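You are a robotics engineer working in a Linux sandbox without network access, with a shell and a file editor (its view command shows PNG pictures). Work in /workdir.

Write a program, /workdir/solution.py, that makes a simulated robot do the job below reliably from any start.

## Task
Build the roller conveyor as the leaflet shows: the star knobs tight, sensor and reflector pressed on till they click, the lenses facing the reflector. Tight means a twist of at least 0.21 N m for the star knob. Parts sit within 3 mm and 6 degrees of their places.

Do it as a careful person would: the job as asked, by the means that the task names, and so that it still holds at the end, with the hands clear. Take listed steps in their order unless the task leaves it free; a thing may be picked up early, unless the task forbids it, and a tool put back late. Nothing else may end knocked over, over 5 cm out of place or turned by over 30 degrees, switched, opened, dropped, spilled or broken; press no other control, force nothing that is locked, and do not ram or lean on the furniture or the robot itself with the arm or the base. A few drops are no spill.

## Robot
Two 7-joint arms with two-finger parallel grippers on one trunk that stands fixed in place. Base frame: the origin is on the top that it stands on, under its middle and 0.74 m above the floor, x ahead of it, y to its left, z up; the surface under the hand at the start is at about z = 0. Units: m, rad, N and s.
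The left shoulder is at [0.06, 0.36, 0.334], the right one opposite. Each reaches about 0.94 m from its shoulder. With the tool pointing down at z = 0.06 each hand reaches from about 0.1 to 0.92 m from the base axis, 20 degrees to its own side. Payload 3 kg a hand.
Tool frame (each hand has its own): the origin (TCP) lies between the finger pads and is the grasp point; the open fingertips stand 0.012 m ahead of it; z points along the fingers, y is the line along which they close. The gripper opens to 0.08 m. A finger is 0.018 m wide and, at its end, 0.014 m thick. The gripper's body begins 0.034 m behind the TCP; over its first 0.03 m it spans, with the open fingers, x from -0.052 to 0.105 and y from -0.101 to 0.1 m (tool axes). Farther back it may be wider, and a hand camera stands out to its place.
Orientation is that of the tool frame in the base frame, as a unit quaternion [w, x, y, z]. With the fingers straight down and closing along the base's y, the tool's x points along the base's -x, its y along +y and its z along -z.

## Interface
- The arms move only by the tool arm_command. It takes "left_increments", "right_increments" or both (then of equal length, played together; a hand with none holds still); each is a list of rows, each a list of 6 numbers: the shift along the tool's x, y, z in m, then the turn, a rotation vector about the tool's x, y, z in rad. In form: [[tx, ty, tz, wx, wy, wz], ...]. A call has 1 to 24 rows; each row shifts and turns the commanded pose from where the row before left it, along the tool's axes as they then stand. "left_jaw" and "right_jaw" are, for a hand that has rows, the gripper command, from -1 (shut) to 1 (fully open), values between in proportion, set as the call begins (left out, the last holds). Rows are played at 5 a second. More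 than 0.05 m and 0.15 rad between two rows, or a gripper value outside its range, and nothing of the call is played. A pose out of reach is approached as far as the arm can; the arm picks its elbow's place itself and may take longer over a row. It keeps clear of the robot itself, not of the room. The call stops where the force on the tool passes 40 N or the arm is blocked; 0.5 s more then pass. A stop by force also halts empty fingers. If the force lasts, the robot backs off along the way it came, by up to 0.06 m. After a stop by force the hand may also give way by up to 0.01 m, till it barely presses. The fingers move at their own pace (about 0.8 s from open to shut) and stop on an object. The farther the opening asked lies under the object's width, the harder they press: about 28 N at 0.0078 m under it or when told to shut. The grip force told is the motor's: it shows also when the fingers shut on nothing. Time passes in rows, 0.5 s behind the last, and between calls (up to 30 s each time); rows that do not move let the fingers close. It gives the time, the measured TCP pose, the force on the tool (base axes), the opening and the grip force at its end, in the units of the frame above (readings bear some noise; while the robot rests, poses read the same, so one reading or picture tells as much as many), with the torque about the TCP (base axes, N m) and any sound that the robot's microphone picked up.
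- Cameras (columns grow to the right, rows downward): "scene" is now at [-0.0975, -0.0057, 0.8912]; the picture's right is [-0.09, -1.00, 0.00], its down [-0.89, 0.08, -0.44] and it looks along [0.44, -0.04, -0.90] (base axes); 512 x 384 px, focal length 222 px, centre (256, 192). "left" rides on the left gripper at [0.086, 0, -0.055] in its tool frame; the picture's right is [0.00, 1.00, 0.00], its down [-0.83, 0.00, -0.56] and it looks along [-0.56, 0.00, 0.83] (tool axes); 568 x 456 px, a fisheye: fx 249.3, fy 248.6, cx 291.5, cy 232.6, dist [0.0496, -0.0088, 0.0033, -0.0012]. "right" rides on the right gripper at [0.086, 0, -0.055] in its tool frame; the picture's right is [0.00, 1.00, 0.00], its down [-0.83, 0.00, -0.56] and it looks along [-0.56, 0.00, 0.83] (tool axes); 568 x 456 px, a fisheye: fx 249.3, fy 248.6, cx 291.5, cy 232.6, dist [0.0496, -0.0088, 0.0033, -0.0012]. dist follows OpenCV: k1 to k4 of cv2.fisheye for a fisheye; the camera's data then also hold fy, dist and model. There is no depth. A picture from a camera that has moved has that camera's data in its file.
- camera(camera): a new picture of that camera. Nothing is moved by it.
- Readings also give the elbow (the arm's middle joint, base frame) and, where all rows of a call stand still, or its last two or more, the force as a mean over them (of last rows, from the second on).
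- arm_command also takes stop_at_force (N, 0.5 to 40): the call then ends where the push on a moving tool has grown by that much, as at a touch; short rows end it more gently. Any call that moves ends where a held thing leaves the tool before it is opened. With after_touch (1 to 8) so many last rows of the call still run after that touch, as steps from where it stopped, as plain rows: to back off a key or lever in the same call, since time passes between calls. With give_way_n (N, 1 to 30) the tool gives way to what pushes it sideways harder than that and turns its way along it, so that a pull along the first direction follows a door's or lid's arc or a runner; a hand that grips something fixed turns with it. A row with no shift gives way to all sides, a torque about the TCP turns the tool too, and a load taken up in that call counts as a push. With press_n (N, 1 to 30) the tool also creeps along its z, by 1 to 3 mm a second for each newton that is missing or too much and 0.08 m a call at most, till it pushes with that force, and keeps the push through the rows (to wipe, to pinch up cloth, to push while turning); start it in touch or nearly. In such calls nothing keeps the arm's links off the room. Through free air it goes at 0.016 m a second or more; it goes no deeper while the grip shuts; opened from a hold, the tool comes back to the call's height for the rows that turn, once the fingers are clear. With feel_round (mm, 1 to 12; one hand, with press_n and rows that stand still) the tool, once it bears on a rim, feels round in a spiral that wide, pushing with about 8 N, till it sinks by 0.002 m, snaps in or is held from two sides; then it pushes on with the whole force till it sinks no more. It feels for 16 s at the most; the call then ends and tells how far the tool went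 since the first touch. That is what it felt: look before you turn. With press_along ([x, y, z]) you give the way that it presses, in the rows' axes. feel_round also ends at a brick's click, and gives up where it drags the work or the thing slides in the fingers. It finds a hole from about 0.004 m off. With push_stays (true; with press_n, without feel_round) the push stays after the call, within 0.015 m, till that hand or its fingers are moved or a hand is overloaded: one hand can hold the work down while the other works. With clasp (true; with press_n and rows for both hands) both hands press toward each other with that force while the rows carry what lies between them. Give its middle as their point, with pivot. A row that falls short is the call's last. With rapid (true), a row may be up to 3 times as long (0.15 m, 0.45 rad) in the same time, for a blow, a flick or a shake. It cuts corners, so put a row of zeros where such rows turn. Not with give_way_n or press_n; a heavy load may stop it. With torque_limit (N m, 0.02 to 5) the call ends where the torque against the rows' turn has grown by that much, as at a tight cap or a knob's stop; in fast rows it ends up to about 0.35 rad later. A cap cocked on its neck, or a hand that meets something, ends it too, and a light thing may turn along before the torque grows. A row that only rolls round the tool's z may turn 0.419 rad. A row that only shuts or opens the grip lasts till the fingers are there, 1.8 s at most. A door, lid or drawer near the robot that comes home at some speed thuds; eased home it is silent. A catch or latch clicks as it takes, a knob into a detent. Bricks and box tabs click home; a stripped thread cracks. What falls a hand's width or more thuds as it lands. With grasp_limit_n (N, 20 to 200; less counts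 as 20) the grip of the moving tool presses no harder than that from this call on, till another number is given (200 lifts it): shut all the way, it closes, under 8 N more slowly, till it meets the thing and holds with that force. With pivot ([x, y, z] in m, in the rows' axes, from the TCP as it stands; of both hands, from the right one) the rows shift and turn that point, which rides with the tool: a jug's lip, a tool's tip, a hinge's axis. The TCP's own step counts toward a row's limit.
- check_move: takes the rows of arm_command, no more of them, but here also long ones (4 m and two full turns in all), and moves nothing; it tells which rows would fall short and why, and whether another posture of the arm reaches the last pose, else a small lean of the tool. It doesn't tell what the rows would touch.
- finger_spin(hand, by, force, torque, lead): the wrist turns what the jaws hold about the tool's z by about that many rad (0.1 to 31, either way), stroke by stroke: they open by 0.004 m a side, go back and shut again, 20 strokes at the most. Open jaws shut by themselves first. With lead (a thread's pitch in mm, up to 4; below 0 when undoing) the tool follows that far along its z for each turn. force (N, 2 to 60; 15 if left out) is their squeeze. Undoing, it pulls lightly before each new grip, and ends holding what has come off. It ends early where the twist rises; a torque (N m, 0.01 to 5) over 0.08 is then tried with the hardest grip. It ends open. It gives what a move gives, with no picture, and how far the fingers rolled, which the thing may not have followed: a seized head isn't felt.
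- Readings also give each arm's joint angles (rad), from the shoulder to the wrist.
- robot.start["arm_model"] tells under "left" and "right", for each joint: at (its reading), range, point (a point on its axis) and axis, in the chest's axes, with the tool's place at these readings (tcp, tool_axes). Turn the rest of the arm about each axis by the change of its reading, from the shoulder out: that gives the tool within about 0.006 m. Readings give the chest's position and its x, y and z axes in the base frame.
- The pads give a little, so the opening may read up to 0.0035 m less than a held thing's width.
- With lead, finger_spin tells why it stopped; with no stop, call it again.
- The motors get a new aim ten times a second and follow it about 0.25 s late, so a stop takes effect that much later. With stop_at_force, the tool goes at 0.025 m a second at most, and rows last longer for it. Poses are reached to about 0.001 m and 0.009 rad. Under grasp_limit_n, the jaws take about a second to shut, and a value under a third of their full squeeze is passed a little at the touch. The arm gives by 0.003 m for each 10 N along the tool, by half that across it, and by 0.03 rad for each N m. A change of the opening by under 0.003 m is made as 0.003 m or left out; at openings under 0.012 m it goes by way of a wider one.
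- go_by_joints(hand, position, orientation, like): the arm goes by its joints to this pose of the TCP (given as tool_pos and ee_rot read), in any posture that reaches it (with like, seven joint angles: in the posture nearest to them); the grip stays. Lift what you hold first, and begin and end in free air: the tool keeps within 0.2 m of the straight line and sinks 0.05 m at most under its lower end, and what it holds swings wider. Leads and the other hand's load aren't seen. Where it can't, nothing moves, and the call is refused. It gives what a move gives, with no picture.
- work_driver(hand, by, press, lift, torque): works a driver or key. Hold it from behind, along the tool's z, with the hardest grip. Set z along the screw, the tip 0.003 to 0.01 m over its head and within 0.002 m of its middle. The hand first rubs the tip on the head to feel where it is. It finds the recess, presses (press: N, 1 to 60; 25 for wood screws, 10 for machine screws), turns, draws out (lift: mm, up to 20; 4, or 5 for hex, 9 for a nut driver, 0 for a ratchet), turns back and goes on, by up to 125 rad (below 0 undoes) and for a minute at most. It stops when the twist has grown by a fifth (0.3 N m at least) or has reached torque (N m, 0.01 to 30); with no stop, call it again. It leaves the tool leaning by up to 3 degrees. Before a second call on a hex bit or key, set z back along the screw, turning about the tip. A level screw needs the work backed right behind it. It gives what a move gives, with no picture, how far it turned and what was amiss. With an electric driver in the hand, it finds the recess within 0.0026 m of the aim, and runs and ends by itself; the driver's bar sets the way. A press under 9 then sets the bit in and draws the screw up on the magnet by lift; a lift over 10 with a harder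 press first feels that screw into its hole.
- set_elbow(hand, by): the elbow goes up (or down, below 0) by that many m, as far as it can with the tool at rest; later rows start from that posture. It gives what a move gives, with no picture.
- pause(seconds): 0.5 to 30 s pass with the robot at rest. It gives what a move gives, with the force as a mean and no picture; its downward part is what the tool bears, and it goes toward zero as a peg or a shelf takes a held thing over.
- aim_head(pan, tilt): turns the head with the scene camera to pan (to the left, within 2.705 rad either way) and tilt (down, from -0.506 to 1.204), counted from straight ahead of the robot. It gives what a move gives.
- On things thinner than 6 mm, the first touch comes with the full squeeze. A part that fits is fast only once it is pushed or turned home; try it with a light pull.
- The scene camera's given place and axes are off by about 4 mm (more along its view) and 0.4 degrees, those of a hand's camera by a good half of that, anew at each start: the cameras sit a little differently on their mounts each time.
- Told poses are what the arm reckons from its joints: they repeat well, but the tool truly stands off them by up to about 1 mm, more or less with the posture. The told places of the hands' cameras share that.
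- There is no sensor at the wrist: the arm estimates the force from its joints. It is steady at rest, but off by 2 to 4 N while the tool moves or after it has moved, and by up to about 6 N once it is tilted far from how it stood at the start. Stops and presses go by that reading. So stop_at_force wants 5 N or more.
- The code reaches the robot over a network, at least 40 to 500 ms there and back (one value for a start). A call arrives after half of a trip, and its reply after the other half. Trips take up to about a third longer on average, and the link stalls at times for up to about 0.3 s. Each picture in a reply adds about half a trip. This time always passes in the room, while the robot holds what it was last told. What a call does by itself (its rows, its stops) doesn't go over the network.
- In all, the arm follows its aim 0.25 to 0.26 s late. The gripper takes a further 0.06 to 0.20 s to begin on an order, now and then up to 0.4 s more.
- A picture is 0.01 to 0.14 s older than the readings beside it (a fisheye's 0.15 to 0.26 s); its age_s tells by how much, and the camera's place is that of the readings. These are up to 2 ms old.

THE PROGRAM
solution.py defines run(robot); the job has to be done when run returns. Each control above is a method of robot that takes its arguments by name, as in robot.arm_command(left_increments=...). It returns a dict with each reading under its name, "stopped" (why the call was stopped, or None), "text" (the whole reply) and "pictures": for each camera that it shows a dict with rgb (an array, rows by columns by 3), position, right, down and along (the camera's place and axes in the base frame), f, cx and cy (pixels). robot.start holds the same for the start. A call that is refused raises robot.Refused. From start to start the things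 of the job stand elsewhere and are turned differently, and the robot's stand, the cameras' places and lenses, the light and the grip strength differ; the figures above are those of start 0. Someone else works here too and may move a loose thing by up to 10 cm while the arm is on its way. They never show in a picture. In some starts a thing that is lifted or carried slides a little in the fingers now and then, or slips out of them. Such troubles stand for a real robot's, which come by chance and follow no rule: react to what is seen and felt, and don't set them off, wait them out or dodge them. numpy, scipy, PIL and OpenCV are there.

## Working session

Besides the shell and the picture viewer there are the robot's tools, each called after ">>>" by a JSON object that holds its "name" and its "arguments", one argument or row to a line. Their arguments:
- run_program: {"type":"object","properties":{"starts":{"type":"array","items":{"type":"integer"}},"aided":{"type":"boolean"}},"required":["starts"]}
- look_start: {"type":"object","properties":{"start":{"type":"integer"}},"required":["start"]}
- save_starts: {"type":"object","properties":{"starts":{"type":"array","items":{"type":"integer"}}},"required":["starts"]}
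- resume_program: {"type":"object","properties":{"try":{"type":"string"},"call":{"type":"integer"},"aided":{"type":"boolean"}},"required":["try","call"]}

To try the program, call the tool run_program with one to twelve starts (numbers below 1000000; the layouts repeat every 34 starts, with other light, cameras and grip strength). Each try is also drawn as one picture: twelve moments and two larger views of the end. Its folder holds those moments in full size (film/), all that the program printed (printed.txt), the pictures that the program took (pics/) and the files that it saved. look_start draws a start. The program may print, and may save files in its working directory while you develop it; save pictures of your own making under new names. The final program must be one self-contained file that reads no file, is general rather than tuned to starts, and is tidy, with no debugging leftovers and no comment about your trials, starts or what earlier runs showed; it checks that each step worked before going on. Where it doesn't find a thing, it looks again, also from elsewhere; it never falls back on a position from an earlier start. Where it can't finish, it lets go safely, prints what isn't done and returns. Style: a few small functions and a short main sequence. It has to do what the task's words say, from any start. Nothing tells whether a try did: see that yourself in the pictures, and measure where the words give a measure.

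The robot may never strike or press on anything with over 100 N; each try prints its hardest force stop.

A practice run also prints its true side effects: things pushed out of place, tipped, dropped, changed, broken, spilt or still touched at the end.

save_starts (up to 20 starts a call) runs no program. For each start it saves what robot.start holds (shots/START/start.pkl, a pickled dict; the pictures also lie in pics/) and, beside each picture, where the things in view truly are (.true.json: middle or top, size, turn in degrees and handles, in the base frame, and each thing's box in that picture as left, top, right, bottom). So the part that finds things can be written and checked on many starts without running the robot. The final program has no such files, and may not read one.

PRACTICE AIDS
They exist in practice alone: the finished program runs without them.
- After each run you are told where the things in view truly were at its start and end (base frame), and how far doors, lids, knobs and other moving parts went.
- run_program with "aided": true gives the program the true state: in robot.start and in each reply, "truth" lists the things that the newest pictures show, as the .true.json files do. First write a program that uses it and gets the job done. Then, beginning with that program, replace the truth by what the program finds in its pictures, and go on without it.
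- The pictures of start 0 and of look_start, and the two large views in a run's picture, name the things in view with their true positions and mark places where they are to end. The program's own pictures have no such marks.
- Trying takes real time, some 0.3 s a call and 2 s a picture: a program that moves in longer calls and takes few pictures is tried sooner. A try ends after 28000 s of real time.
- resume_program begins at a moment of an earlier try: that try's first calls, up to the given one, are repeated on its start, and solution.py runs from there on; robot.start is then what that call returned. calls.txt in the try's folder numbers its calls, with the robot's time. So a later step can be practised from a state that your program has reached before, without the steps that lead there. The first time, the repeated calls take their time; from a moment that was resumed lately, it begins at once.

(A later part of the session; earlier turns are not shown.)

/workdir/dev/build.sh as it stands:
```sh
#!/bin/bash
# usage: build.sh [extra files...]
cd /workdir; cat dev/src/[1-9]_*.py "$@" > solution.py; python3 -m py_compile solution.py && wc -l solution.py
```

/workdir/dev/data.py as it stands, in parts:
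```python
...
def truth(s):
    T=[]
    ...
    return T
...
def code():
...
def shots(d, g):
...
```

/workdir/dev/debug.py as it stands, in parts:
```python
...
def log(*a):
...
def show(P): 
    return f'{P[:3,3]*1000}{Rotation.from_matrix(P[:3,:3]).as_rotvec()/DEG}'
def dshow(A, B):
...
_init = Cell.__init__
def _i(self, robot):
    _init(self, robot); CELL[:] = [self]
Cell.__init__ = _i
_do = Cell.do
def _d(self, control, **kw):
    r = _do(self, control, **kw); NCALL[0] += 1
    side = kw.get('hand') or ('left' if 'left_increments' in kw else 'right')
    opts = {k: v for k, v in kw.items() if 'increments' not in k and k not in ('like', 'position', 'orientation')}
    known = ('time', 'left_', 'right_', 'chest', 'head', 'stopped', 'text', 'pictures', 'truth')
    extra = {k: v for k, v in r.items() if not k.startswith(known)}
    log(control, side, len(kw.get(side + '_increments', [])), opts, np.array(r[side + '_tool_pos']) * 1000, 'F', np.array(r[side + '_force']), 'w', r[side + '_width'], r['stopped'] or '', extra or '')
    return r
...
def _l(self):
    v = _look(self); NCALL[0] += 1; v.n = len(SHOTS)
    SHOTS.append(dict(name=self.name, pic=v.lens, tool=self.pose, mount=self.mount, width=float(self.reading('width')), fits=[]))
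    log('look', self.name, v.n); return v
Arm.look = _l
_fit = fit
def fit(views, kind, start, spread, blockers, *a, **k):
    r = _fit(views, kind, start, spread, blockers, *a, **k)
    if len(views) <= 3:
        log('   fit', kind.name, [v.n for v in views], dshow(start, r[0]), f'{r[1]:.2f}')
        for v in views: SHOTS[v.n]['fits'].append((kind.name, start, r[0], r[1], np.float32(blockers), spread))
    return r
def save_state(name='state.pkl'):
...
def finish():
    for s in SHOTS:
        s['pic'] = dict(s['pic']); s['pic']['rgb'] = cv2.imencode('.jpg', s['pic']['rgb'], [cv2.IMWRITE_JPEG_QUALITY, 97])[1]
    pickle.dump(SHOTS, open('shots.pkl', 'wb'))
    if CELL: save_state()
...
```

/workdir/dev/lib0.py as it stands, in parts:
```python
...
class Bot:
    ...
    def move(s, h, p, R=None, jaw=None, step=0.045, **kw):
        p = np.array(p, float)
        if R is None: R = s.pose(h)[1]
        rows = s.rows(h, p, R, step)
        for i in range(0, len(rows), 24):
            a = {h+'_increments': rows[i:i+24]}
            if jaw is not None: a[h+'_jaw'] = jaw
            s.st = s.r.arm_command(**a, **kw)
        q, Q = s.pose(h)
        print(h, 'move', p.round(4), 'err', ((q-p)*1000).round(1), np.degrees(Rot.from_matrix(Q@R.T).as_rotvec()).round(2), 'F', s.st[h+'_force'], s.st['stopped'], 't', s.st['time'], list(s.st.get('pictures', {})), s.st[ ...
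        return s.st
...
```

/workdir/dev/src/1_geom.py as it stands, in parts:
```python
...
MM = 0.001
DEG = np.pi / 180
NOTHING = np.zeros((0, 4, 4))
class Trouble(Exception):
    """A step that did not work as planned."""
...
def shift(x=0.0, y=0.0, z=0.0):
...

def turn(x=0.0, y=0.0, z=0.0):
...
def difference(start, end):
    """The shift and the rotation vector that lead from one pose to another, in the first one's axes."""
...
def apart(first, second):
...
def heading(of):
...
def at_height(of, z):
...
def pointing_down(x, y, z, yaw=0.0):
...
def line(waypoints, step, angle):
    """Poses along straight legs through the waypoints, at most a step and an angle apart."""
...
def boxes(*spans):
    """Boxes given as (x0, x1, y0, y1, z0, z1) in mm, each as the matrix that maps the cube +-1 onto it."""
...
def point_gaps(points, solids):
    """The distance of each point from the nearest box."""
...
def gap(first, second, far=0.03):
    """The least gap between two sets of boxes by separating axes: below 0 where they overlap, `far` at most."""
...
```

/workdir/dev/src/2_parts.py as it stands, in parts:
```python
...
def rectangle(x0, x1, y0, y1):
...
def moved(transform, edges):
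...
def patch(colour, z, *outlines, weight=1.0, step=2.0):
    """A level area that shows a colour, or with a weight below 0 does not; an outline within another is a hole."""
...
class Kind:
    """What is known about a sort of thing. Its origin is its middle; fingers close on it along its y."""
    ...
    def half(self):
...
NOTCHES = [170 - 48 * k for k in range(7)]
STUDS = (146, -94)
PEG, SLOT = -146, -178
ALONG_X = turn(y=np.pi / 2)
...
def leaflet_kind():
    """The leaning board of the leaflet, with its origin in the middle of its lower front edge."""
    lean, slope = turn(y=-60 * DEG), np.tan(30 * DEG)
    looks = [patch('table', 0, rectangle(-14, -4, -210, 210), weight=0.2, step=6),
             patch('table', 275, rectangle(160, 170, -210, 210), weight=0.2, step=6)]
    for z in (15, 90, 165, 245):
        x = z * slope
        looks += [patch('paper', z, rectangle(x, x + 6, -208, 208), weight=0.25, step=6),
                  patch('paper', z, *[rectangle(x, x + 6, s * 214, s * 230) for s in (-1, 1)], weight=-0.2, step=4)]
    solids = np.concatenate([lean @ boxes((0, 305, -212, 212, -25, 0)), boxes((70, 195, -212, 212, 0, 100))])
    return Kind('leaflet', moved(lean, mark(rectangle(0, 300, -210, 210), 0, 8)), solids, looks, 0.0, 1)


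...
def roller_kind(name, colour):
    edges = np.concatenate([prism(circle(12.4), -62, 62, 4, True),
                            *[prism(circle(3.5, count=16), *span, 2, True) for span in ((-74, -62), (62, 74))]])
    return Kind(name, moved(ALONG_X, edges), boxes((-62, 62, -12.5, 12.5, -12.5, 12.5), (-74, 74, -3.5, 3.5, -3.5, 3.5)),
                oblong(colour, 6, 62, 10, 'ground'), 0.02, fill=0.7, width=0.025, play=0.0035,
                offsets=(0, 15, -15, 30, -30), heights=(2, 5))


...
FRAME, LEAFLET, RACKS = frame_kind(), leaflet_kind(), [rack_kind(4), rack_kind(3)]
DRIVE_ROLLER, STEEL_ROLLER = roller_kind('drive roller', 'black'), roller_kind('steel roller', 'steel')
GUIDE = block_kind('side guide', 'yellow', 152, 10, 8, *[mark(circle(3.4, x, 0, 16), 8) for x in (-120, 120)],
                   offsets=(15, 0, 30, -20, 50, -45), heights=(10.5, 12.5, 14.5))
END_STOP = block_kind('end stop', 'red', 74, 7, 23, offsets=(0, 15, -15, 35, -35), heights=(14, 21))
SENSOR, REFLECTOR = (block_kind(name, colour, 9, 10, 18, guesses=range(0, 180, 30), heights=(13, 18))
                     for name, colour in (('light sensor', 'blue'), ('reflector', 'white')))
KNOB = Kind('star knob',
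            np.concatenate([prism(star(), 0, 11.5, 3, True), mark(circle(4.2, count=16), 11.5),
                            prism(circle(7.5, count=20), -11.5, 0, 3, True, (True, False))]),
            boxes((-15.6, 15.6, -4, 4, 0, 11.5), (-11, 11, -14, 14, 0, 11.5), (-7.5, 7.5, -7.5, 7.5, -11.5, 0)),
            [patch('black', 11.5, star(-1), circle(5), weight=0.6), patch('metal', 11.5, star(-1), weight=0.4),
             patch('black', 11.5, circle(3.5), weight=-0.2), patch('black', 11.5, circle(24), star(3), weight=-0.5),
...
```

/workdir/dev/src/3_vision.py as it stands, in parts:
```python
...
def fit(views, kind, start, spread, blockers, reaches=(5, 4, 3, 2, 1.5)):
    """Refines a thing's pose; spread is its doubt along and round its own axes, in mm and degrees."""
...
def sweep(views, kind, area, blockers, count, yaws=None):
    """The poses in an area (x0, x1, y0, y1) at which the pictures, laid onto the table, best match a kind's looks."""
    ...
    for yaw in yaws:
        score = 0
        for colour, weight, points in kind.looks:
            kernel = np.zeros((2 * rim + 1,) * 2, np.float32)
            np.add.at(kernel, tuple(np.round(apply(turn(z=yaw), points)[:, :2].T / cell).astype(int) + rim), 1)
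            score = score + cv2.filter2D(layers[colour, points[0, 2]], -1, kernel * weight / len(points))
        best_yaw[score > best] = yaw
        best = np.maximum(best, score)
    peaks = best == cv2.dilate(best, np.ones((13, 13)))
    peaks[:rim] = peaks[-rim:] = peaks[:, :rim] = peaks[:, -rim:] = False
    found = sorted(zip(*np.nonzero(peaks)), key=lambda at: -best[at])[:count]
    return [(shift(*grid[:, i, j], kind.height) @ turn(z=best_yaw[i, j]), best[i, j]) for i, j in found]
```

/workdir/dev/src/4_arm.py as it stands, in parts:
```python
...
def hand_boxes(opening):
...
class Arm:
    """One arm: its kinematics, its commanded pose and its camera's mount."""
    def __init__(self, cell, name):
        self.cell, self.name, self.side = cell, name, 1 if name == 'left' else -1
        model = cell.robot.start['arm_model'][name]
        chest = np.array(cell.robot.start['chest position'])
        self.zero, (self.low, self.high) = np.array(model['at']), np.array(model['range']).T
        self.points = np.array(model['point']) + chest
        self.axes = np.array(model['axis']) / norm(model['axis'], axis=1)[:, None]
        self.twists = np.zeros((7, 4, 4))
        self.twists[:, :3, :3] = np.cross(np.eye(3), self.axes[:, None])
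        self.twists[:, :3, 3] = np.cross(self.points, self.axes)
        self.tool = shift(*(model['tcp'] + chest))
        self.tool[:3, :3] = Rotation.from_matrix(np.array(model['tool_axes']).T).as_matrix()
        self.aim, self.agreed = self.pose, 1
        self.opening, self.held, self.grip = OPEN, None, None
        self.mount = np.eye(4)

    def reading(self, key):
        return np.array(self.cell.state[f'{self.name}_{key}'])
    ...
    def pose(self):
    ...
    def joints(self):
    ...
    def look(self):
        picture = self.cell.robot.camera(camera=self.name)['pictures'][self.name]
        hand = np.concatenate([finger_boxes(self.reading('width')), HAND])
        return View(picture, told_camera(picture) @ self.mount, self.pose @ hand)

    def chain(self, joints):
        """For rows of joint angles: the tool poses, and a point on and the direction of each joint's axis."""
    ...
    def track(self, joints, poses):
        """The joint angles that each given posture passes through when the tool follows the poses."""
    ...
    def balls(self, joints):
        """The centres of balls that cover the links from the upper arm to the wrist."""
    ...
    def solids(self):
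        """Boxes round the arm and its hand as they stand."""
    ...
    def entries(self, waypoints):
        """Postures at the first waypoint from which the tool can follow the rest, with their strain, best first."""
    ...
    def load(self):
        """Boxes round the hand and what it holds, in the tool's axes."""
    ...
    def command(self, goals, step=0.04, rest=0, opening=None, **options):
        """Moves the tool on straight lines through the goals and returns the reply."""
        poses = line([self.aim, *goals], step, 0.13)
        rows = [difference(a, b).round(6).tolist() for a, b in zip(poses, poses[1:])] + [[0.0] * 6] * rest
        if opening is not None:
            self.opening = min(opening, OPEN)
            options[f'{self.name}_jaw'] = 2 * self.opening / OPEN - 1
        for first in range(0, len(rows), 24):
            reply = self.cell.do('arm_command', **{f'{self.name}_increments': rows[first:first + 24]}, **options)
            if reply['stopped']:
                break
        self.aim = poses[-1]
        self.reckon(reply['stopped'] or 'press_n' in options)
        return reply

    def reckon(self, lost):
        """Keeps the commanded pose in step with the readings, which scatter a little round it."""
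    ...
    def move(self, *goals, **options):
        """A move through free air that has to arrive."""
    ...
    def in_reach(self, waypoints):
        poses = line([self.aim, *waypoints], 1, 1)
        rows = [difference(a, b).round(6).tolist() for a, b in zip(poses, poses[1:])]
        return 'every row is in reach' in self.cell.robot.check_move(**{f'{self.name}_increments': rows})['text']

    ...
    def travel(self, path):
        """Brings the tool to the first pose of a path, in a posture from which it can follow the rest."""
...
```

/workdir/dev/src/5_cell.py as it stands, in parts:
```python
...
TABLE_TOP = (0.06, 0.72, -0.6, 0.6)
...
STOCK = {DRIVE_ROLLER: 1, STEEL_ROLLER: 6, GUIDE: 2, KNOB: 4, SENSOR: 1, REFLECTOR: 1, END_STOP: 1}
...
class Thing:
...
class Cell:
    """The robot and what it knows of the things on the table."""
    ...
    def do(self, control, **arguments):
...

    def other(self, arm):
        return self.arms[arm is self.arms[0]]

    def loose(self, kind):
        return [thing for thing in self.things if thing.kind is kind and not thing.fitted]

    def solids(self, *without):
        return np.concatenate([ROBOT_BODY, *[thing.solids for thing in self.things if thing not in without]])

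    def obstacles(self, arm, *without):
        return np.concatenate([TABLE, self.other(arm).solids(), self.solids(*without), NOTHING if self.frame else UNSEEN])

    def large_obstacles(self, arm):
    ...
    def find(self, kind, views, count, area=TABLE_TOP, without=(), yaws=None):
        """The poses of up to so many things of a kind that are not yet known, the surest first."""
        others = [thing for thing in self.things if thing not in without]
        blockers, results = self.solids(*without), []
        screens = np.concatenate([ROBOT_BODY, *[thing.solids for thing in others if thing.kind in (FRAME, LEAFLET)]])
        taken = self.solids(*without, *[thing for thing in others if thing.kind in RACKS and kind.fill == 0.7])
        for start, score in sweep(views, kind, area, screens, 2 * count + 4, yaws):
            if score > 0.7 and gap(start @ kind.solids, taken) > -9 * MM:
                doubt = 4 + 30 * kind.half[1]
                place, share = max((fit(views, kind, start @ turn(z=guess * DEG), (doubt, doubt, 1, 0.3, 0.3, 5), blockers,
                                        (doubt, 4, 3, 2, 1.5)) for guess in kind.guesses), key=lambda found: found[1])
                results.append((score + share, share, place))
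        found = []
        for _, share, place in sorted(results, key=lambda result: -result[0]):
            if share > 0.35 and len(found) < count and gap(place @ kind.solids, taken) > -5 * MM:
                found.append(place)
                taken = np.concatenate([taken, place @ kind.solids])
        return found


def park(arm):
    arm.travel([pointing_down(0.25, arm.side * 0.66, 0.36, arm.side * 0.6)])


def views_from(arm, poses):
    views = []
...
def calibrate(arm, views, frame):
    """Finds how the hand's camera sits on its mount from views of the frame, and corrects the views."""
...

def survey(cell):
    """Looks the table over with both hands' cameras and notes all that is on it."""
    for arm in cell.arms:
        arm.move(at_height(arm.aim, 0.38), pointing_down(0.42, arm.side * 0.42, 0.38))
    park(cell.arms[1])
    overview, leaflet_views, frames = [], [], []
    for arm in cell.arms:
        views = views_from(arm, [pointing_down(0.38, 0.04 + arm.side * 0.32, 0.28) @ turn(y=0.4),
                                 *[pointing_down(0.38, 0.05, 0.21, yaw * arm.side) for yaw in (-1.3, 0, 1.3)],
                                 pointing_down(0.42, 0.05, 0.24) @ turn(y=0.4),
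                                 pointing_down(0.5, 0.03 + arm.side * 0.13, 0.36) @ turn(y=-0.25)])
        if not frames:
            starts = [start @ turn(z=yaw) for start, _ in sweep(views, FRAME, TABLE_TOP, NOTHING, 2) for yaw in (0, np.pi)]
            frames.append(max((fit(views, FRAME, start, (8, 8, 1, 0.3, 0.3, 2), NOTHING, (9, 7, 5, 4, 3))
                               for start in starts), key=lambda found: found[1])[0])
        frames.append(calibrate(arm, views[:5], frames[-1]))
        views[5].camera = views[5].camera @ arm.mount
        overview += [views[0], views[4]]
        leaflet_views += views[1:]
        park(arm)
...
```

```bash
cd /workdir && python3 - <<'E'
s=open('dev/src/2_parts.py').read()
s=s.replace("patch('table', 0, rectangle(-14, -4, -210, 210), weight=0.2, step=6),\n             patch('table', 275, rectangle(160, 170, -210, 210), weight=0.2, step=6)]","patch('table', -6, rectangle(-12, -3, -210, 210), weight=0.3, step=6)]")
s=s.replace("for z in (15, 90, 165, 245):","for z in (5, 60, 120, 180):")
s=s.replace("patch('paper', z, rectangle(x, x + 6, -208, 208), weight=0.25, step=6),","patch('paper', z, rectangle(x, x + 6, -208, 208), weight=0.15, step=6),\n                  patch('paper', z, *[rectangle(x, x + 6, s * 192, s * 208) for s in (-1, 1)], weight=0.15, step=4),")
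s=s.replace("lean @ boxes((0, 305, -212, 212, -25, 0)), boxes((70, 195, -212, 212, 0, 100))])","lean @ boxes((0, 302, -211, 211, -10, 0)), boxes((70, 195, -211, 211, 0, 100))])")
s=s.replace("solids, looks, 0.0, 1)","solids, looks, 0.006, 1)")
open('dev/src/2_parts.py','w').write(s)
s=open('dev/src/3_vision.py').read()
s=s.replace('''    peaks = best == cv2.dilate(best, np.ones((13, 13)))
    peaks[:rim] = peaks[-rim:] = peaks[:, :rim] = peaks[:, -rim:] = False
''','''    best[:rim] = best[-rim:] = best[:, :rim] = best[:, -rim:] = -1
    peaks = (best == cv2.dilate(best, np.ones((13, 13)))) & (best > 0)
''')
open('dev/src/3_vision.py','w').write(s)
E
python3 - <<'E'
import sys; sys.path.insert(0,'/workdir/dev')
from data import *; exec(code()); from mont import mont
np.set_printoptions(precision=3,suppress=True,linewidth=200)
for s in (0,16,9,5):
    V,st=shots(f'/workdir/runs/008_start{s}',globals()); F=st['things'][0][2]; B=F@FRAME.solids
    for W in ([V[5],V[11]],[V[5]],[V[11]]):
      for p,sc in sweep(W,LEAFLET,(F[0,3]+.095,.72,-.6,.6),B,2,np.arange(-40,41,2)*DEG):
        P,sh=fit(W,LEAFLET,p,(10,10,1,.3,.3,5),B,(10,8,6,4,3,2,1.5)); print(s,len(W),p[:2,3],round(heading(p)/DEG),round(sc,2),P[:3,3],difference(np.eye(4),P)[3:]/DEG,round(sh,2),round(gap(P@LEAFLET.solids,B),4))
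E
```

```text
0 2 [ 0.53  -0.059] 0 1.18 [ 0.535 -0.066  0.006] [-0.079  0.159  1.011] 0.79 0.0137
0 2 [ 0.558 -0.149] 24 0.71 [ 0.556 -0.145  0.005] [ 0.371  0.071 22.665] 0.25 -0.009
0 1 [ 0.535 -0.059] 0 1.13 [ 0.536 -0.065  0.007] [0.015 0.058 1.133] 0.96 0.0138
0 1 [ 0.558 -0.149] 10 0.81 [ 0.553 -0.134  0.   ] [2.364 0.416 7.73 ] 0.44 0.0068
0 1 [ 0.53  -0.059] 0 1.19 [ 0.534 -0.066  0.006] [-0.033  0.01   0.941] 0.96 0.013
0 1 [0.552 0.087] -34 0.75 [0.556 0.091 0.006] [  0.376  -0.248 -34.543] 0.29 -0.0441
16 2 [0.513 0.054] -4 1.05 [0.521 0.049 0.006] [-0.055  0.017 -2.102] 0.82 -0.0002
16 2 [ 0.649 -0.499] -34 0.68 [ 0.636 -0.509  0.006] [  0.026  -0.016 -33.767] 0.06 0.03
16 1 [0.519 0.054] -4 1.03 [0.52  0.048 0.005] [ 0.031  0.077 -2.064] 0.97 -0.0009
16 1 [ 0.53  -0.065] 18 0.72 [ 0.528 -0.06   0.006] [ 0.072  0.069 16.362] 0.18 -0.0147
16 1 [0.513 0.054] -4 1.03 [0.521 0.049 0.007] [ 0.033  0.025 -2.203] 0.98 0.0005
16 1 [0.53  0.178] -26 0.74 [0.532 0.175 0.006] [  0.094  -0.368 -24.74 ] 0.22 -0.0374
9 2 [ 0.536 -0.177] 10 1.01 [ 0.538 -0.183  0.005] [ 0.02  -0.19  12.021] 0.92 0.0074
9 2 [ 0.558 -0.042] -30 0.75 [ 0.557 -0.038  0.006] [ -0.182   0.142 -31.461] 0.17 -0.0354
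9 1 [ 0.536 -0.177] 10 0.89 [ 0.537 -0.183  0.005] [-0.008 -0.079 11.87 ] 0.97 0.0078
9 1 [ 0.513 -0.222] 22 0.81 [ 0.527 -0.227  0.006] [ 0.372 -0.682 21.424] 0.36 -0.0322
9 1 [ 0.536 -0.177] 10 1.12 [ 0.538 -0.182  0.005] [-0.103  0.039 11.939] 0.97 0.0081
9 1 [ 0.558 -0.042] -30 0.81 [ 0.557 -0.038  0.006] [ -0.077   0.092 -31.054] 0.19 -0.0346
5 2 [ 0.581 -0.098] 0 1.14 [ 0.584 -0.101  0.006] [ 0.025 -0.003  0.533] 0.95 0.03
5 2 [0.581 0.054] -18 0.75 [0.579 0.053 0.006] [  0.175  -0.005 -17.715] 0.18 0.0265
5 1 [ 0.576 -0.093] 0 1.15 [ 0.584 -0.101  0.006] [0.076 0.027 0.495] 0.97 0.03
5 1 [0.643 0.099] -34 0.82 [0.656 0.104 0.006] [ -0.136  -0.005 -39.294] 0.14 0.03
5 1 [ 0.581 -0.098] 0 1.22 [ 0.584 -0.101  0.007] [-0.006 -0.001  0.594] 0.97 0.03
5 1 [ 0.638 -0.138] 34 0.79 [ 0.639 -0.137  0.005] [ 0.031  0.183 32.692] 0.17 0.03
```

```bash
cd /workdir && python3 - <<'E'
s=open('dev/src/5_cell.py').read()
s=s.replace('''    def other(self, arm):
        return self.arms[arm is self.arms[0]]
''','''    def other(self, arm):
        return self.arms[arm is self.arms[0]]

    def use(self, arm):
        """Makes way for an arm: only one of them is ever over the table."""
        if not self.other(arm).parked:
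            self.other(arm).park()
        arm.parked = False
''')
s=s.replace("self.other(arm).solids()","self.other(arm).resting")
s=s.replace('''def park(arm):
    arm.travel([pointing_down(0.25, arm.side * 0.66, 0.36, arm.side * 0.6)])


''','')
s=s.replace("(doubt, 4, 3, 2, 1.5))","(doubt, 0.7 * doubt, 4, 3, 2, 1.5))")
a=s.index("def survey")
s=s[:a]+'''def find_leaflet(cell, arm):
    cell.use(arm)
    x, y = cell.frame.pose[:2, 3]
    for aside in (0, 0.15, -0.15):
        views = views_from(arm, [pointing_down(x + 0.09, y + aside, 0.37) @ turn(y=-0.25)])
        for place in cell.find(LEAFLET, views, 1, (x + 0.095, x + 0.3, y - 0.3, y + 0.3), [cell.leaflet],
                               np.arange(-40, 41, 2) * DEG):
            cell.things = [thing for thing in cell.things if thing is not cell.leaflet] + [Thing(LEAFLET, place)]
            cell.leaflet = cell.things[-1]
            return
    raise Trouble('the leaflet is not to be seen')


def survey(cell):
    """Looks the table over with both hands' cameras and notes all that is on it."""
    for arm in cell.arms:
        arm.move(at_height(arm.aim, 0.38), pointing_down(0.42, arm.side * 0.42, 0.38))
        arm.resting = arm.solids()
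    overview, frames = [], []
    for arm in cell.arms[::-1]:
        cell.use(arm)
        views = views_from(arm, [pointing_down(0.38, 0.04 + arm.side * 0.32, 0.28) @ turn(y=0.4),
                                 *[pointing_down(0.38, 0.05, 0.21, yaw * arm.side) for yaw in (-1.3, 0, 1.3)],
                                 pointing_down(0.42, 0.05, 0.24) @ turn(y=0.4)])
        if not frames:
            starts = [start @ turn(z=yaw) for start, _ in sweep(views, FRAME, TABLE_TOP, NOTHING, 2) for yaw in (0, np.pi)]
            frames.append(max((fit(views, FRAME, start, (8, 8, 1, 0.3, 0.3, 2), NOTHING, (9, 7, 5, 4, 3))
                               for start in starts), key=lambda found: found[1])[0])
        frames.append(calibrate(arm, views, frames[-1]))
        overview += [views[0], views[4]]
    cell.frame = Thing(FRAME, frames[1] @ pose(*np.split(difference(*frames[1:]) / 2, 2)), True)
    cell.things.append(cell.frame)
    find_leaflet(cell, cell.arms[0])
    for kind, count in {**dict.fromkeys(RACKS, 1), **STOCK}.items():
        cell.things += [Thing(kind, place) for place in cell.find(kind, overview, count)]


'''
open('dev/src/5_cell.py','w').write(s)
s=open('dev/src/4_arm.py').read()
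s=s.replace("        self.mount = np.eye(4)\n","        self.mount = np.eye(4)\n        self.parked, self.resting = False, self.solids()\n")
s=s.rstrip('\n')+'''

    def park(self):
        self.travel([pointing_down(0.25, self.side * 0.66, 0.36, self.side * 0.6)])
        self.parked, self.resting = True, self.solids()

    def set_fingers(self, opening):
        self.command([], rest=1, opening=opening)
        self.opening = float(self.reading('width'))


'''
open('dev/src/4_arm.py','w').write(s)

s=open('dev/debug.py').read()
s=s.replace("    _init(self, robot); CELL[:] = [self]\n","""    _init(self, robot); CELL[:] = [self]
_ir = Arm.in_reach
def _r(self, w):
    NCALL[0] += 1; r = _ir(self, w)
    if not r: log('not in reach')
    return r
Arm.in_reach = _r
""").replace("Cell.__init__ = _i\n","").replace("_ir = Arm.in_reach","Cell.__init__ = _i\n_ir = Arm.in_reach")
s=s.replace("r = _do(self, control, **kw); NCALL[0] += 1","NCALL[0] += 1; r = _do(self, control, **kw)")
s=s.replace("pic=v.lens, tool","call=NCALL[0], pic={k: x for k, x in v.lens.items() if k != 'rgb'}, tool")
s=s.replace("""    for s in SHOTS:
        s['pic'] = dict(s['pic']); s['pic']['rgb'] = cv2.imencode('.jpg', s['pic']['rgb'], [cv2.IMWRITE_JPEG_QUALITY, 97])[1]
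""","")
s=s.replace("    if len(views) <= 3:","    if len(views) <= 3 and not QUIET:")
s=s.replace("_fit = fit\n","""QUIET = []
_find = Cell.find
def _f(self, kind, views, *a, **k):
    QUIET.append(1)
    try: r = _find(self, kind, views, *a, **k)
    finally: QUIET.pop()
    log('find', kind.name, [v.n for v in views], [show(p) for p in r]); return r
Cell.find = _f
_fit = fit
""")
open('dev/debug.py','w').write(s)
E
cat > dev/src/6_take.py <<'E'
# ---------------------------------------------------------------- taking parts and setting them down

def raised(of, height):
    return shift(z=height) @ of


def spread_fingers(kind):
    return kind.width + 2 * kind.play


def grasps(kind):
    """Tool poses in a part's axes, plainest first, as (cost, pose, pose once the fingers have squared the part)."""
    options, period = [], 360 // kind.symmetry
    for yaw, skew, offset, height, pitch, roll in product(
            range(0, 360, period), (0, -20, 20) if kind is KNOB else (0,), kind.offsets, kind.heights,
            (0, -10, 10, -20, 20, -30, 30, 45), (0, -5, 5, -9, 9, -13, 13)):
        square = turn(z=yaw * DEG) @ pointing_down(-offset * MM, 0, height * MM) @ turn(y=pitch * DEG)
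        cost = (0.1 * kind.offsets.index(offset) + 0.15 * kind.heights.index(height)
                + 0.015 * (abs(skew) + abs(pitch)) + 0.04 * abs(roll))
        options.append((cost, turn(z=skew * DEG) @ square @ turn(x=roll * DEG), square))
    return sorted(options, key=lambda option: option[0])


def way_out(cell, thing):
    """The least level shift after which a thing can be lifted past the frame."""
    for length, angle in product((0, 0.01, 0.02, 0.03, 0.045), np.arange(8) * np.pi / 4):
        slide = shift(length * np.cos(angle), length * np.sin(angle))
        lift = line([slide @ thing.pose, raised(slide @ thing.pose, 0.07)], 0.01, 1)
        way = line([thing.pose, slide @ thing.pose], 0.004, 1)
        now = gap(thing.solids, cell.frame.solids)
        if (gap(lift[:, None] @ thing.kind.solids, cell.frame.solids) > 4 * MM
                and gap(way[:, None] @ thing.kind.solids, cell.solids(thing)) >= min(now, 0) - MM):
            return slide
    return np.eye(4)


def tightness(cell, arm, thing, path):
    """The cost of the open hand's coming near things on a path."""
    hand = line(path, 0.012, 1)[:, None] @ hand_boxes(spread_fingers(thing.kind))
    room = gap(hand, cell.obstacles(arm, thing), 8 * MM)
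    return 2 * (1 - room / (8 * MM)) ** 2 if room > MM else np.inf


def least_strain(arm, path):
    return min((strain for _, strain in arm.entries(path)), default=np.inf)


def best_target(cell, arm, thing, grip, targets):
    """The target at which an arm can best put a thing that it holds with this grip, as (cost, target)."""
    paths = [[raised(target @ inv(grip), 0.06), target @ inv(grip)] for target in targets]
    costs = [tightness(cell, arm, thing, path) for path in paths]
    costs = [cost + least_strain(arm, path) + 0.1 * abs(heading(path[0] @ turn(y=np.pi))) if cost < np.inf else cost
             for cost, path in zip(costs, paths)]
    return min(zip(costs, targets), key=lambda option: option[0], default=(np.inf, None))


def choose(cell, thing, targets):
    """The arm and the grasp that suit a thing best, if possible one with which it can go straight to a target."""
    slide, best, onward = way_out(cell, thing), (np.inf, None), {}
    for cost, grasp, square in grasps(thing.kind):
        if cost > best[0]:
            break
        tool = thing.pose @ grasp
        path = [raised(tool, 0.09), tool, slide @ tool, raised(slide @ tool, 0.09)]
        cost += tightness(cell, cell.arms[0], thing, path)
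        for arm in cell.arms:
            total = cost + 0.3 * arm.parked + 0.3 * (arm.side * tool[1, 3] < -0.1)
            total += least_strain(arm, path) if total < best[0] else 0
            if total < best[0]:
                key = arm.name, square.tobytes()
                if key not in onward:
                    direct = thing.kind is not KNOB or square[2, 2] < -0.999
                    onward[key] = min(best_target(cell, arm, thing, inv(square), targets if direct else [])[0], 2.5)
                best = min(best, (total + onward[key], (arm, grasp, square, slide)), key=lambda option: option[0])
    if best[1] is None:
        raise Trouble(f'no hand gets at the {thing.kind.name}')
    return best[1]


def confirm(cell, thing, views, doubt):
    """Measures a lying thing anew; tells whether it is there."""
    place, share = fit(views, thing.kind, thing.pose, (doubt, doubt, 0.7, 0.5, 0.5, doubt), cell.solids(thing),
                       (2 + 2 * doubt, 4, 3, 2, 1.5))
    if share > 0.35:
        thing.pose = place
    return share > 0.35


def inspect(arm, view):
    """Measures how the held thing sits in the fingers."""
    kind = arm.held.kind
    if abs(arm.reading('width') - kind.width) > 6 * MM:
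        raise Trouble(f'the {kind.name} is not in the fingers')
    place, share = fit([view], kind, arm.pose @ arm.grip, (2.5, 0.5, 1, 0.7, 2, 0.7), NOTHING, (10, 7, 5, 3, 2, 1.5))
    arm.grip = inv(arm.pose) @ place


def take(cell, thing, targets):
    """Picks a thing up and returns the arm that holds it."""
    arm, grasp, square, slide = choose(cell, thing, targets)
    cell.use(arm)
    tool = thing.pose @ grasp
    arm.travel([raised(tool, 0.09), tool, raised(slide @ tool, 0.09)])
    views = [arm.look()]
    if not confirm(cell, thing, views, 3):
        raise Trouble(f'the {thing.kind.name} is no longer where it was')
    depth = thing.kind.half[2] - grasp[2, 3] + 0.012
    arm.move(raised(thing.pose @ grasp, depth + 0.012), rest=1, opening=spread_fingers(thing.kind))
    views.append(arm.look())
    if not (confirm(cell, thing, views[1:], 1.5) and confirm(cell, thing, views, 1)):
        raise Trouble(f'the {thing.kind.name} is no longer where it was')
    tool = thing.pose @ grasp
    arm.move(raised(tool, depth + 0.004), tool, stop_at_force=12)
    arm.set_fingers(0)
    arm.held, arm.grip = thing, inv(square)
    arm.move(slide @ tool, raised(slide @ tool, 0.05), rest=1)
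    inspect(arm, arm.look())
    return arm


def release(arm, height=0.05):
    thing = arm.held
    thing.pose, arm.held = arm.pose @ arm.grip, None
    arm.set_fingers(spread_fingers(thing.kind))
    arm.move(raised(arm.aim, height), rest=1)


def set_down(cell, arm):
    """Stands the held thing on the nearest free spot of the table."""
    thing = arm.held
    now = arm.pose @ arm.grip
    spots = [shift(x, y, thing.kind.half[2]) @ turn(z=heading(now))
             for x, y in product(np.arange(0.2, 0.56, 0.03), np.arange(-0.5, 0.51, 0.03))]
    around = boxes((-45, 45, -45, 45, 0, 10), (-100, 100, -100, 100, 30, 100))
    for spot in sorted(spots, key=lambda spot: apart(spot, now)):
        if (gap(spot @ around, cell.solids(thing)) > 0 and gap(spot @ thing.kind.solids, cell.solids(thing)) > 0.025
                and best_target(cell, arm, thing, arm.grip, [spot])[0] < 1.5):
            tool = spot @ inv(arm.grip)
            arm.travel([raised(tool, 0.03), tool])
            arm.command([raised(tool, -1.5 * MM)], stop_at_force=6)
            release(arm)
            thing.pose = shift(*thing.pose[:2, 3], thing.kind.half[2]) @ turn(z=heading(thing.pose))
            return
    raise Trouble(f'there is no free spot for the {thing.kind.name}')


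def fetch(cell, thing, targets):
    """Gets a thing into a hand so that it can be put at one of the targets; returns the arm and that target."""
    for _ in range(3):
        arm = take(cell, thing, targets)
        cost, target = best_target(cell, arm, thing, arm.grip, targets)
        if cost < np.inf and (thing.kind is not KNOB or arm.grip[2, 2] < -0.997):
            return arm, target
        set_down(cell, arm)
    raise Trouble(f'no grip on the {thing.kind.name} suits its place')


E
cat > /tmp/m.py <<'E'
def aligned(cell, arm, target):
    view = arm.look()
    inspect(arm, view)
    frame, share = fit([view], FRAME, cell.frame.pose, (1.5, 1.5, 0.7, 0.15, 0.15, 0.25),
                       np.concatenate([cell.solids(cell.frame, arm.held), arm.pose @ arm.grip @ arm.held.kind.solids]))
    log('grip', show(arm.grip))
    return frame @ inv(cell.frame.pose) @ target @ inv(arm.grip)

def places(cell, kind, x, y, z, yaw):
    return [cell.frame.pose @ shift(x*MM, y*MM, z*MM) @ turn(z=(yaw + k*360/kind.symmetry)*DEG) for k in range(kind.symmetry)]

def bring(cell, thing, targets, depth):
    arm, target = fetch(cell, thing, targets)
    tool = target @ inv(arm.grip)
    arm.travel([raised(tool, depth + 0.015), tool])
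    tool = aligned(cell, arm, target)
    arm.move(raised(tool, depth + 0.003), rest=1)
    tool = aligned(cell, arm, target)
    log('off', dshow(raised(tool, depth + 0.003), arm.pose))
    return arm, target, tool

def drop_in(cell, thing, targets, depth):
    arm, target, tool = bring(cell, thing, targets, depth)
    r = arm.command([raised(tool, depth + 0.001), raised(tool, -0.002)], stop_at_force=8)
    log('after', dshow(tool, arm.pose))
    if arm.pose[2, 3] - tool[2, 3] > 0.003:
        r = arm.command([], rest=2, press_n=10, feel_round=3)
        log(r['text']); log('after feel', dshow(tool, arm.pose))
    arm.look()
    release(arm); thing.fitted = True
    fit([arm.look()], thing.kind, target, (2, 2, 2, 2, 2, 2), cell.solids(thing))

def run(robot):
    cell = Cell(robot)
    survey(cell)
    near = lambda kind: max(cell.loose(kind), key=lambda t: t.pose[1, 3])
    drop_in(cell, near(DRIVE_ROLLER), places(cell, DRIVE_ROLLER, 0, NOTCHES[0], -8.5, 0), 0.012)
    drop_in(cell, near(STEEL_ROLLER), places(cell, STEEL_ROLLER, 0, NOTCHES[1], -8.5, 0), 0.012)
    drop_in(cell, min(cell.loose(GUIDE), key=lambda t: t.pose[0, 3]), places(cell, GUIDE, -76, 26, 8, 90), 0.028)
    save_state('state1.pkl')
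    thing = near(KNOB)
    arm, target, tool = bring(cell, thing, places(cell, KNOB, -76, STUDS[0], 27.5, 0), 0.012)
    r = arm.command([raised(tool, 0.013), raised(tool, 0)], stop_at_force=6)
    log('after', dshow(tool, arm.pose)); arm.look()
    for k in range(4):
        r = cell.do('finger_spin', hand=arm.name, by=31, force=15, torque=0.3, lead=1)
        log(r['text']); log('after', dshow(tool, arm.pose)); arm.reckon(True); arm.look()
        if 'tight' in r['text'] or 'rose' in r['text']: break
    release(arm); thing.fitted = True; arm.look()
    thing = near(REFLECTOR)
    arm, target, tool = bring(cell, thing, places(cell, REFLECTOR, -76, PEG, 18, 0), 0.011)
    r = arm.command([raised(tool, 0.012), raised(tool, -0.001)], stop_at_force=8)
    log('after', dshow(tool, arm.pose), r['text']); arm.look()
    r = arm.command([], rest=8, press_n=20)
    log('after', dshow(tool, arm.pose), r['text']); arm.look()
    release(arm); thing.fitted = True; arm.look()
    drop_in(cell, near(END_STOP), places(cell, END_STOP, 0, SLOT, -1, 0), 0.024)
E
dev/build.sh /tmp/m.py dev/debug.py
```

```text
1105 solution.py
```

>>> {"name": "run_program", "arguments": {
  "starts": [5,25]
}}

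```text
start 5: the program ran to its end; ended at 58 s after 43 calls; force stops 0; side effects: none; picture: runs/009_start5/film.png
truly, at the start (base frame, m): drive roller middle [0.441, 0.267, 0.02], turned -97.0 degrees; steel roller middle [0.395, 0.273, 0.02], turned -97.0 degrees; steel roller middle [0.487, 0.262, 0.02], turned -97.0 degrees; steel roller middle [0.532, 0.256, 0.02], turned -97.0 degrees; steel roller middle [0.358, -0.399, 0.02], turned -90.0 degrees; steel roller middle [0.404, -0.399, 0.02], turned -90.0 degrees; steel roller middle [0.45, -0.399, 0.02], turned -90.0 degrees; side guide middle [0.189, -0.065, 0.008], turned -78.0 degrees; side guide middle [0.275, -0.07, 0.008], turned -88.0 degrees; end stop middle [0.206, -0.314, 0.023], turned 6.0 degrees; star knob middle [0.176, 0.193, 0.012], turned -112.0 degrees; star knob middle [0.257, -0.256, 0.012], turned -75.0 degrees; star knob middle [0.278, 0.201, 0.012], turned -61.0 degrees; star knob middle [0.284, -0.336, 0.012], turned -68.0 degrees; light sensor middle [0.281, -0.403, 0.018], turned -104.0 degrees; reflector middle [0.214, 0.283, 0.018], turned -83.0 degrees
truly, at the end (base frame, m): drive roller middle [0.441, 0.267, 0.02], turned -97.0 degrees; steel roller middle [0.395, 0.273, 0.02], turned -97.0 degrees; steel roller middle [0.487, 0.262, 0.02], turned -97.0 degrees; steel roller middle [0.532, 0.256, 0.02], turned -97.0 degrees; steel roller middle [0.358, -0.399, 0.02], turned -90.0 degrees; steel roller middle [0.404, -0.399, 0.02], turned -90.0 degrees; steel roller middle [0.45, -0.399, 0.02], turned -90.0 degrees; side guide middle [0.189, -0.065, 0.008], turned -78.0 degrees; side guide middle [0.275, -0.07, 0.008], turned -88.0 degrees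; end stop middle [0.206, -0.314, 0.023], turned 6.0 degrees; star knob middle [0.176, 0.193, 0.012], turned -112.0 degrees; star knob middle [0.257, -0.256, 0.012], turned -75.0 degrees; star knob middle [0.278, 0.201, 0.012], turned -61.0 degrees; star knob middle [0.284, -0.336, 0.012], turned -68.0 degrees; light sensor middle [0.281, -0.403, 0.018], turned -104.0 degrees; reflector middle [0.214, 0.283, 0.018], turned -83.0 degrees
gets, depth)
                        ~~~~~^^^^^^^^^^^^^^^^^^^^^^^^^^^^^
  File "solution.py", line 993, in bring
    arm, target = fetch(cell, thing, targets)
                  ~~~~~^^^^^^^^^^^^^^^^^^^^^^
  File "solution.py", line 973, in fetch
    arm = take(cell, thing, targets)
  File "solution.py", line 923, in take
    arm, grasp, square, slide = choose(cell, thing, targets)
                                ~~~~~~^^^^^^^^^^^^^^^^^^^^^^
  File "solution.py", line 899, in choose
    raise Trouble(f'no hand gets at the {thing.kind.name}')
<run_path>.Trouble: no hand gets at the drive roller

start 25: the program ran to its end; ended at 70 s after 43 calls; force stops 0; side effects: none; picture: runs/009_start25/film.png
truly, at the start (base frame, m): drive roller middle [0.441, 0.396, 0.02], turned -75.0 degrees; steel roller middle [0.397, 0.384, 0.02], turned -75.0 degrees; steel roller middle [0.485, 0.408, 0.02], turned -75.0 degrees; steel roller middle [0.53, 0.42, 0.02], turned -75.0 degrees; steel roller middle [0.42, -0.334, 0.02], turned -62.0 degrees; steel roller middle [0.461, -0.312, 0.02], turned -62.0 degrees; steel roller middle [0.502, -0.291, 0.02], turned -62.0 degrees; side guide middle [0.193, 0.097, 0.008], turned -88.0 degrees; side guide middle [0.252, 0.021, 0.008], turned -89.0 degrees; end stop middle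 [0.165, -0.226, 0.023], turned 36.0 degrees; star knob middle [0.17, 0.291, 0.012], turned -109.0 degrees; star knob middle [0.291, -0.179, 0.012], turned -115.0 degrees; star knob middle [0.301, 0.315, 0.012], turned -65.0 degrees; star knob middle [0.269, -0.233, 0.012], turned -99.0 degrees; light sensor middle [0.293, -0.301, 0.018], turned -109.0 degrees; reflector middle [0.229, 0.293, 0.018], turned -66.0 degrees
truly, at the end (base frame, m): drive roller middle [0.441, 0.396, 0.02], turned -75.0 degrees; steel roller middle [0.397, 0.384, 0.02], turned -75.0 degrees; steel roller middle [0.485, 0.408, 0.02], turned -75.0 degrees; steel roller middle [0.53, 0.42, 0.02], turned -75.0 degrees; steel roller middle [0.42, -0.334, 0.02], turned -62.0 degrees; steel roller middle [0.461, -0.312, 0.02], turned -62.0 degrees; steel roller middle [0.502, -0.291, 0.02], turned -62.0 degrees; side guide middle [0.193, 0.097, 0.008], turned -88.0 degrees; side guide middle [0.252, 0.021, 0.008], turned -89.0 degrees; end stop middle [0.165, -0.226, 0.023], turned 36.0 degrees; star knob middle [0.17, 0.291, 0.012], turned -109.0 degrees; star knob middle [0.291, -0.179, 0.012], turned -115.0 degrees; star knob middle [0.301, 0.315, 0.012], turned -65.0 degrees; star knob middle [0.269, -0.233, 0.012], turned -99.0 degrees; light sensor middle [0.293, -0.301, 0.018], turned -109.0 degrees; reflector middle [0.229, 0.293, 0.018], turned -66.0 degrees
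gets, depth)
                        ~~~~~^^^^^^^^^^^^^^^^^^^^^^^^^^^^^
  File "solution.py", line 993, in bring
    arm, target = fetch(cell, thing, targets)
                  ~~~~~^^^^^^^^^^^^^^^^^^^^^^
  File "solution.py", line 973, in fetch
    arm = take(cell, thing, targets)
  File "solution.py", line 923, in take
    arm, grasp, square, slide = choose(cell, thing, targets)
                                ~~~~~~^^^^^^^^^^^^^^^^^^^^^^
  File "solution.py", line 899, in choose
    raise Trouble(f'no hand gets at the {thing.kind.name}')
<run_path>.Trouble: no hand gets at the drive roller
```

```bash
cd /workdir && python3 - <<'E'
s=open('dev/src/2_parts.py').read()
s=s.replace('''    return Kind(name, moved(ALONG_X, edges), boxes((-62, 62, -12.5, 12.5, -12.5, 12.5), (-74, 74, -3.5, 3.5, -3.5, 3.5)),
''','''    solids = boxes(*[(-x, x, -y, y, -z, z) for x, y, z in ((62, 12.5, 7), (62, 7, 12.5), (62, 10.3, 10.3), (74, 3.5, 3.5))])
    return Kind(name, moved(ALONG_X, edges), solids,
''').replace("fill=0.7","fill=0.85")
open('dev/src/2_parts.py','w').write(s)
s=open('dev/src/5_cell.py').read()
s=s.replace("thing.kind in RACKS and kind.fill == 0.7","thing.kind in RACKS and 'roller' in kind.name")
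open('dev/src/5_cell.py','w').write(s)
E
cat > dev/dry.py <<'E'
"""dry run of the planner with a kinematic fake robot: python3 dev/dry.py main.py starts..."""
import sys, time, traceback; sys.path.insert(0,'/workdir/dev')
from data import *
exec(code()+(open(sys.argv[1]).read() if sys.argv[1]!='-' else ''))
np.set_printoptions(precision=1,suppress=True,linewidth=200)
import os; VERB=os.environ.get('V')
LEAF=pickle.load(open('/workdir/dev/leaf.pkl','rb'))
def log(*a):
    if VERB: print(*a)
def show(P): return f'{P[:3,3]*1000}{Rotation.from_matrix(P[:3,:3]).as_rotvec()/DEG}'
dshow=lambda a,b:''
save_state=lambda *a:None
def world(s):
    T=truth(s); F=shift(.407,round((LEAF[s][0][1,3]-.043)/.1)*.1+.043,.06); W={FRAME:[F]}
    L=F@LEAF[s][1]; W[LEAFLET]=[shift(L[0,3],L[1,3],.006)@turn(z=heading(L))]
    while gap(W[LEAFLET][0]@LEAFLET.solids,F@FRAME.solids)<0: W[LEAFLET][0]=shift(.002)@W[LEAFLET][0]
    if s==27: T.append(dict(name='light sensor',centre=[.18,-.385,.018],yaw=-100))
    for k in STOCK:
        W[k]=[shift(*t['centre'][:2],k.height)@turn(z=(t['yaw']+{END_STOP:90,SENSOR:-90,REFLECTOR:90}.get(k,0))*DEG) for t in T if t['name']==k.name]
    R=W[DRIVE_ROLLER]+W[STEEL_ROLLER]
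    for k,sg in zip(RACKS,(1,-1)):
        r=[p for p in R if (p[1,3]-F[1,3])*sg>0]; W[k]=[shift(*np.mean([p[:2,3] for p in r],0),.011)@turn(z=heading(r[0]))]
    return W
class Fake:
    class Refused(Exception): pass
    def __init__(s,n):
        s.start=pickle.load(open(f'/workdir/shots/{n}/start.pkl','rb')); s.st={k:v for k,v in s.start.items() if k not in('pictures',)}; s.t=0; s.calls=0; s.notes=[]; s.aims={}
    def arm(s,n): return [a for a in CELL[0].arms if a.name==n][0]
    def put(s,a,q):
        P=a.chain(q[None])[0][0]; s.st=dict(s.st); s.st[a.name+'_joint angles']=q; s.st[a.name+'_tool_pos']=P[:3,3]
        s.st[a.name+'_ee_rot']=np.roll(Rotation.from_matrix(P[:3,:3]).as_quat(),1); s.st.update(stopped=None,text='tight click',time=s.t,sound='click'); s.calls+=1; return s.st
    def rows(s,a,rows):
        P=a.aim; ps=[P]
        for r in rows: P=P@pose(r[:3],r[3:]); ps.append(P)
        return line(ps,.02,.1)
    def arm_command(s,**k):
        n='left' if 'left_increments' in k else 'right'; a=s.arm(n); P=s.aims.get(n,a.pose); ps=[P]
        for r in k[n+'_increments']:
            assert norm(r[:3])<=.05 and norm(r[3:])<=.15
            P=P@pose(r[:3],r[3:]); ps.append(P)
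        s.aims[n]=P; ps=line(ps,.02,.1); tr=a.track(a.joints[None],ps)[0]; s.t+=.2*len(k[n+'_increments'])+.8
        if (tr<a.low).any() or (tr>a.high).any(): s.notes.append(f'LIMIT {n} {show(P)}')
        room=point_gaps(a.balls(tr),a.cell.large_obstacles(a)).min()
        if room<.07: s.notes.append(f'LINK {room:.3f} {show(P)}')
        st=s.put(a,tr[-1])
        if n+'_jaw' in k:
            w=(k[n+'_jaw']+1)*.04
            if w<.001:
                t=min((t for t in a.cell.things if t.kind in STOCK),key=lambda t:apart(t.pose,P)); w=t.kind.width-.001
            st[n+'_width']=w
        return st
    def check_move(s,**k):
        n='left' if 'left_increments' in k else 'right'; a=s.arm(n); tr=a.track(a.joints[None],s.rows(a,k[n+'_increments']))[0]; s.t+=.3
        return dict(text='bad' if (tr<a.low).any() or (tr>a.high).any() else 'every row is in reach')
    def go_by_joints(s,hand,position,orientation,like):
        a=s.arm(hand); s.t+=3; s.aims.pop(hand,None); return s.put(a,np.array(like))
    def finger_spin(s,hand,**k):
        a=s.arm(hand); s.t+=10; return s.put(a,a.joints)
    def pause(s,**k): return s.st
CELL=[]; _init=Cell.__init__
def _i(self,robot): _init(self,robot); CELL[:]=[self]
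Cell.__init__=_i
class V0: camera=np.eye(4)
Arm.look=lambda self:V0()
def fit(views,kind,start,*a,**k): return start,.9
def sweep(views,kind,*a,**k): return [(W[kind][0],1)]
def calibrate(arm,views,frame): return W[FRAME][0]
Cell.find=lambda self,kind,views,count,*a,**k:W[kind][:count]
_choose=choose
def choose(cell,thing,targets):
    t0=time.time(); r=_choose(cell,thing,targets); arm,g,sq,sl=r[:4]; T=thing.pose@g
    ang=Rotation.from_matrix((turn(z=-heading(T@turn(y=np.pi)))@T@turn(y=np.pi))[:3,:3]).as_rotvec()/DEG
    room=gap(line([raised(T,.09),T],.01,1)[:,None]@hand_boxes(spread_fingers(thing.kind)),cell.obstacles(arm,thing))*1000
    odd=abs(ang).max()>1 or norm(sl[:3,3])>0 or time.time()-t0>5
    txt=f"{thing.kind.name.split()[-1]}{np.round(thing.pose[:2,3]*1000).astype(int)} {arm.name[0]} yaw{heading(T@turn(y=np.pi))/DEG:.0f} tilt{np.round(ang[:2]).astype(int)} off{np.round(g[[0,2],3]*1000)} slide{np.round(sl[:2,3]*1000).astype(int)} room{room:.1f} {time.time()-t0:.0f}s"
    log(txt)
    if odd: cell.robot.notes.append(txt)
    return r
_sd=set_down
def set_down(cell,arm,*a):
    t=arm.held; _sd(cell,arm,*a); cell.robot.notes.append(f'setdown{np.round(t.pose[:2,3]*1000).astype(int)}')
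if os.path.exists('/workdir/dev/dry_extra.py'): exec(open('/workdir/dev/dry_extra.py').read())
for s in map(int,sys.argv[2:]):
    W=world(s); R=Fake(s); t0=time.time()
    try: run(R); res='ok'
    except Exception as e:
        res='FAIL '+repr(e)
        if VERB or not isinstance(e,Trouble): traceback.print_exc()
    print(s,res,f'sim{R.t:.0f}s real{time.time()-t0:.0f}s calls{R.calls}',' | '.join(R.notes),flush=True)
E
V=1 python3 dev/dry.py /tmp/m.py 5 25 2>&1 | grep -v "^grip\|^off\|^after\|^tight"
```

```text
Traceback (most recent call last):
  File "/workdir/dev/dry.py", line 85, in <module>
    try: run(R); res='ok'
         ~~~^^^
  File "<string>", line 1023, in run
  File "<string>", line 994, in bring
  File "<string>", line 974, in fetch
  File "<string>", line 927, in take
  File "<string>", line 682, in travel
Trouble: the left arm finds no way to [0.3 0.2 0.1]
roller[441 267] l yaw-97 tilt[0 0] off[0. 5.] slide[0 0] room1.7 3s
roller[395 273] l yaw-97 tilt[0 0] off[0. 5.] slide[0 0] room7.0 27s
guide[189 -65] l yaw102 tilt[0 0] off[15. 12.] slide[0 0] room8.5 7s
knob[278 201] l yaw179 tilt[13  0] off[ 0. 17.] slide[0 0] room9.4 69s
5 FAIL Trouble('the left arm finds no way to [0.3 0.2 0.1]') sim121s real108s calls53 roller[395 273] l yaw-97 tilt[0 0] off[0. 5.] slide[0 0] room7.0 27s | guide[189 -65] l yaw102 tilt[0 0] off[15. 12.] slide[0 0] room8.5 7s | knob[278 201] l yaw179 tilt[13  0] off[ 0. 17.] slide[0 0] room9.4 69s
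Traceback (most recent call last):
  File "/workdir/dev/dry.py", line 85, in <module>
    try: run(R); res='ok'
         ~~~^^^
  File "<string>", line 1023, in run
  File "<string>", line 994, in bring
  File "<string>", line 974, in fetch
  File "<string>", line 927, in take
  File "<string>", line 682, in travel
Trouble: the left arm finds no way to [0.3 0.3 0.1]
roller[441 396] l yaw-75 tilt[0 0] off[0. 5.] slide[0 0] room1.7 3s
roller[530 420] l yaw-75 tilt[0 0] off[0. 5.] slide[0 0] room1.7 18s
guide[193  97] r yaw92 tilt[0 0] off[15. 12.] slide[0 0] room8.5 16s
knob[301 315] l yaw55 tilt[-9  0] off[ 0. 14.] slide[0 0] room8.2 119s
25 FAIL Trouble('the left arm finds no way to [0.3 0.3 0.1]') sim125s real157s calls54 roller[530 420] l yaw-75 tilt[0 0] off[0. 5.] slide[0 0] room1.7 18s | guide[193  97] r yaw92 tilt[0 0] off[15. 12.] slide[0 0] room8.5 16s | knob[301 315] l yaw55 tilt[-9  0] off[ 0. 14.] slide[0 0] room8.2 119s
```

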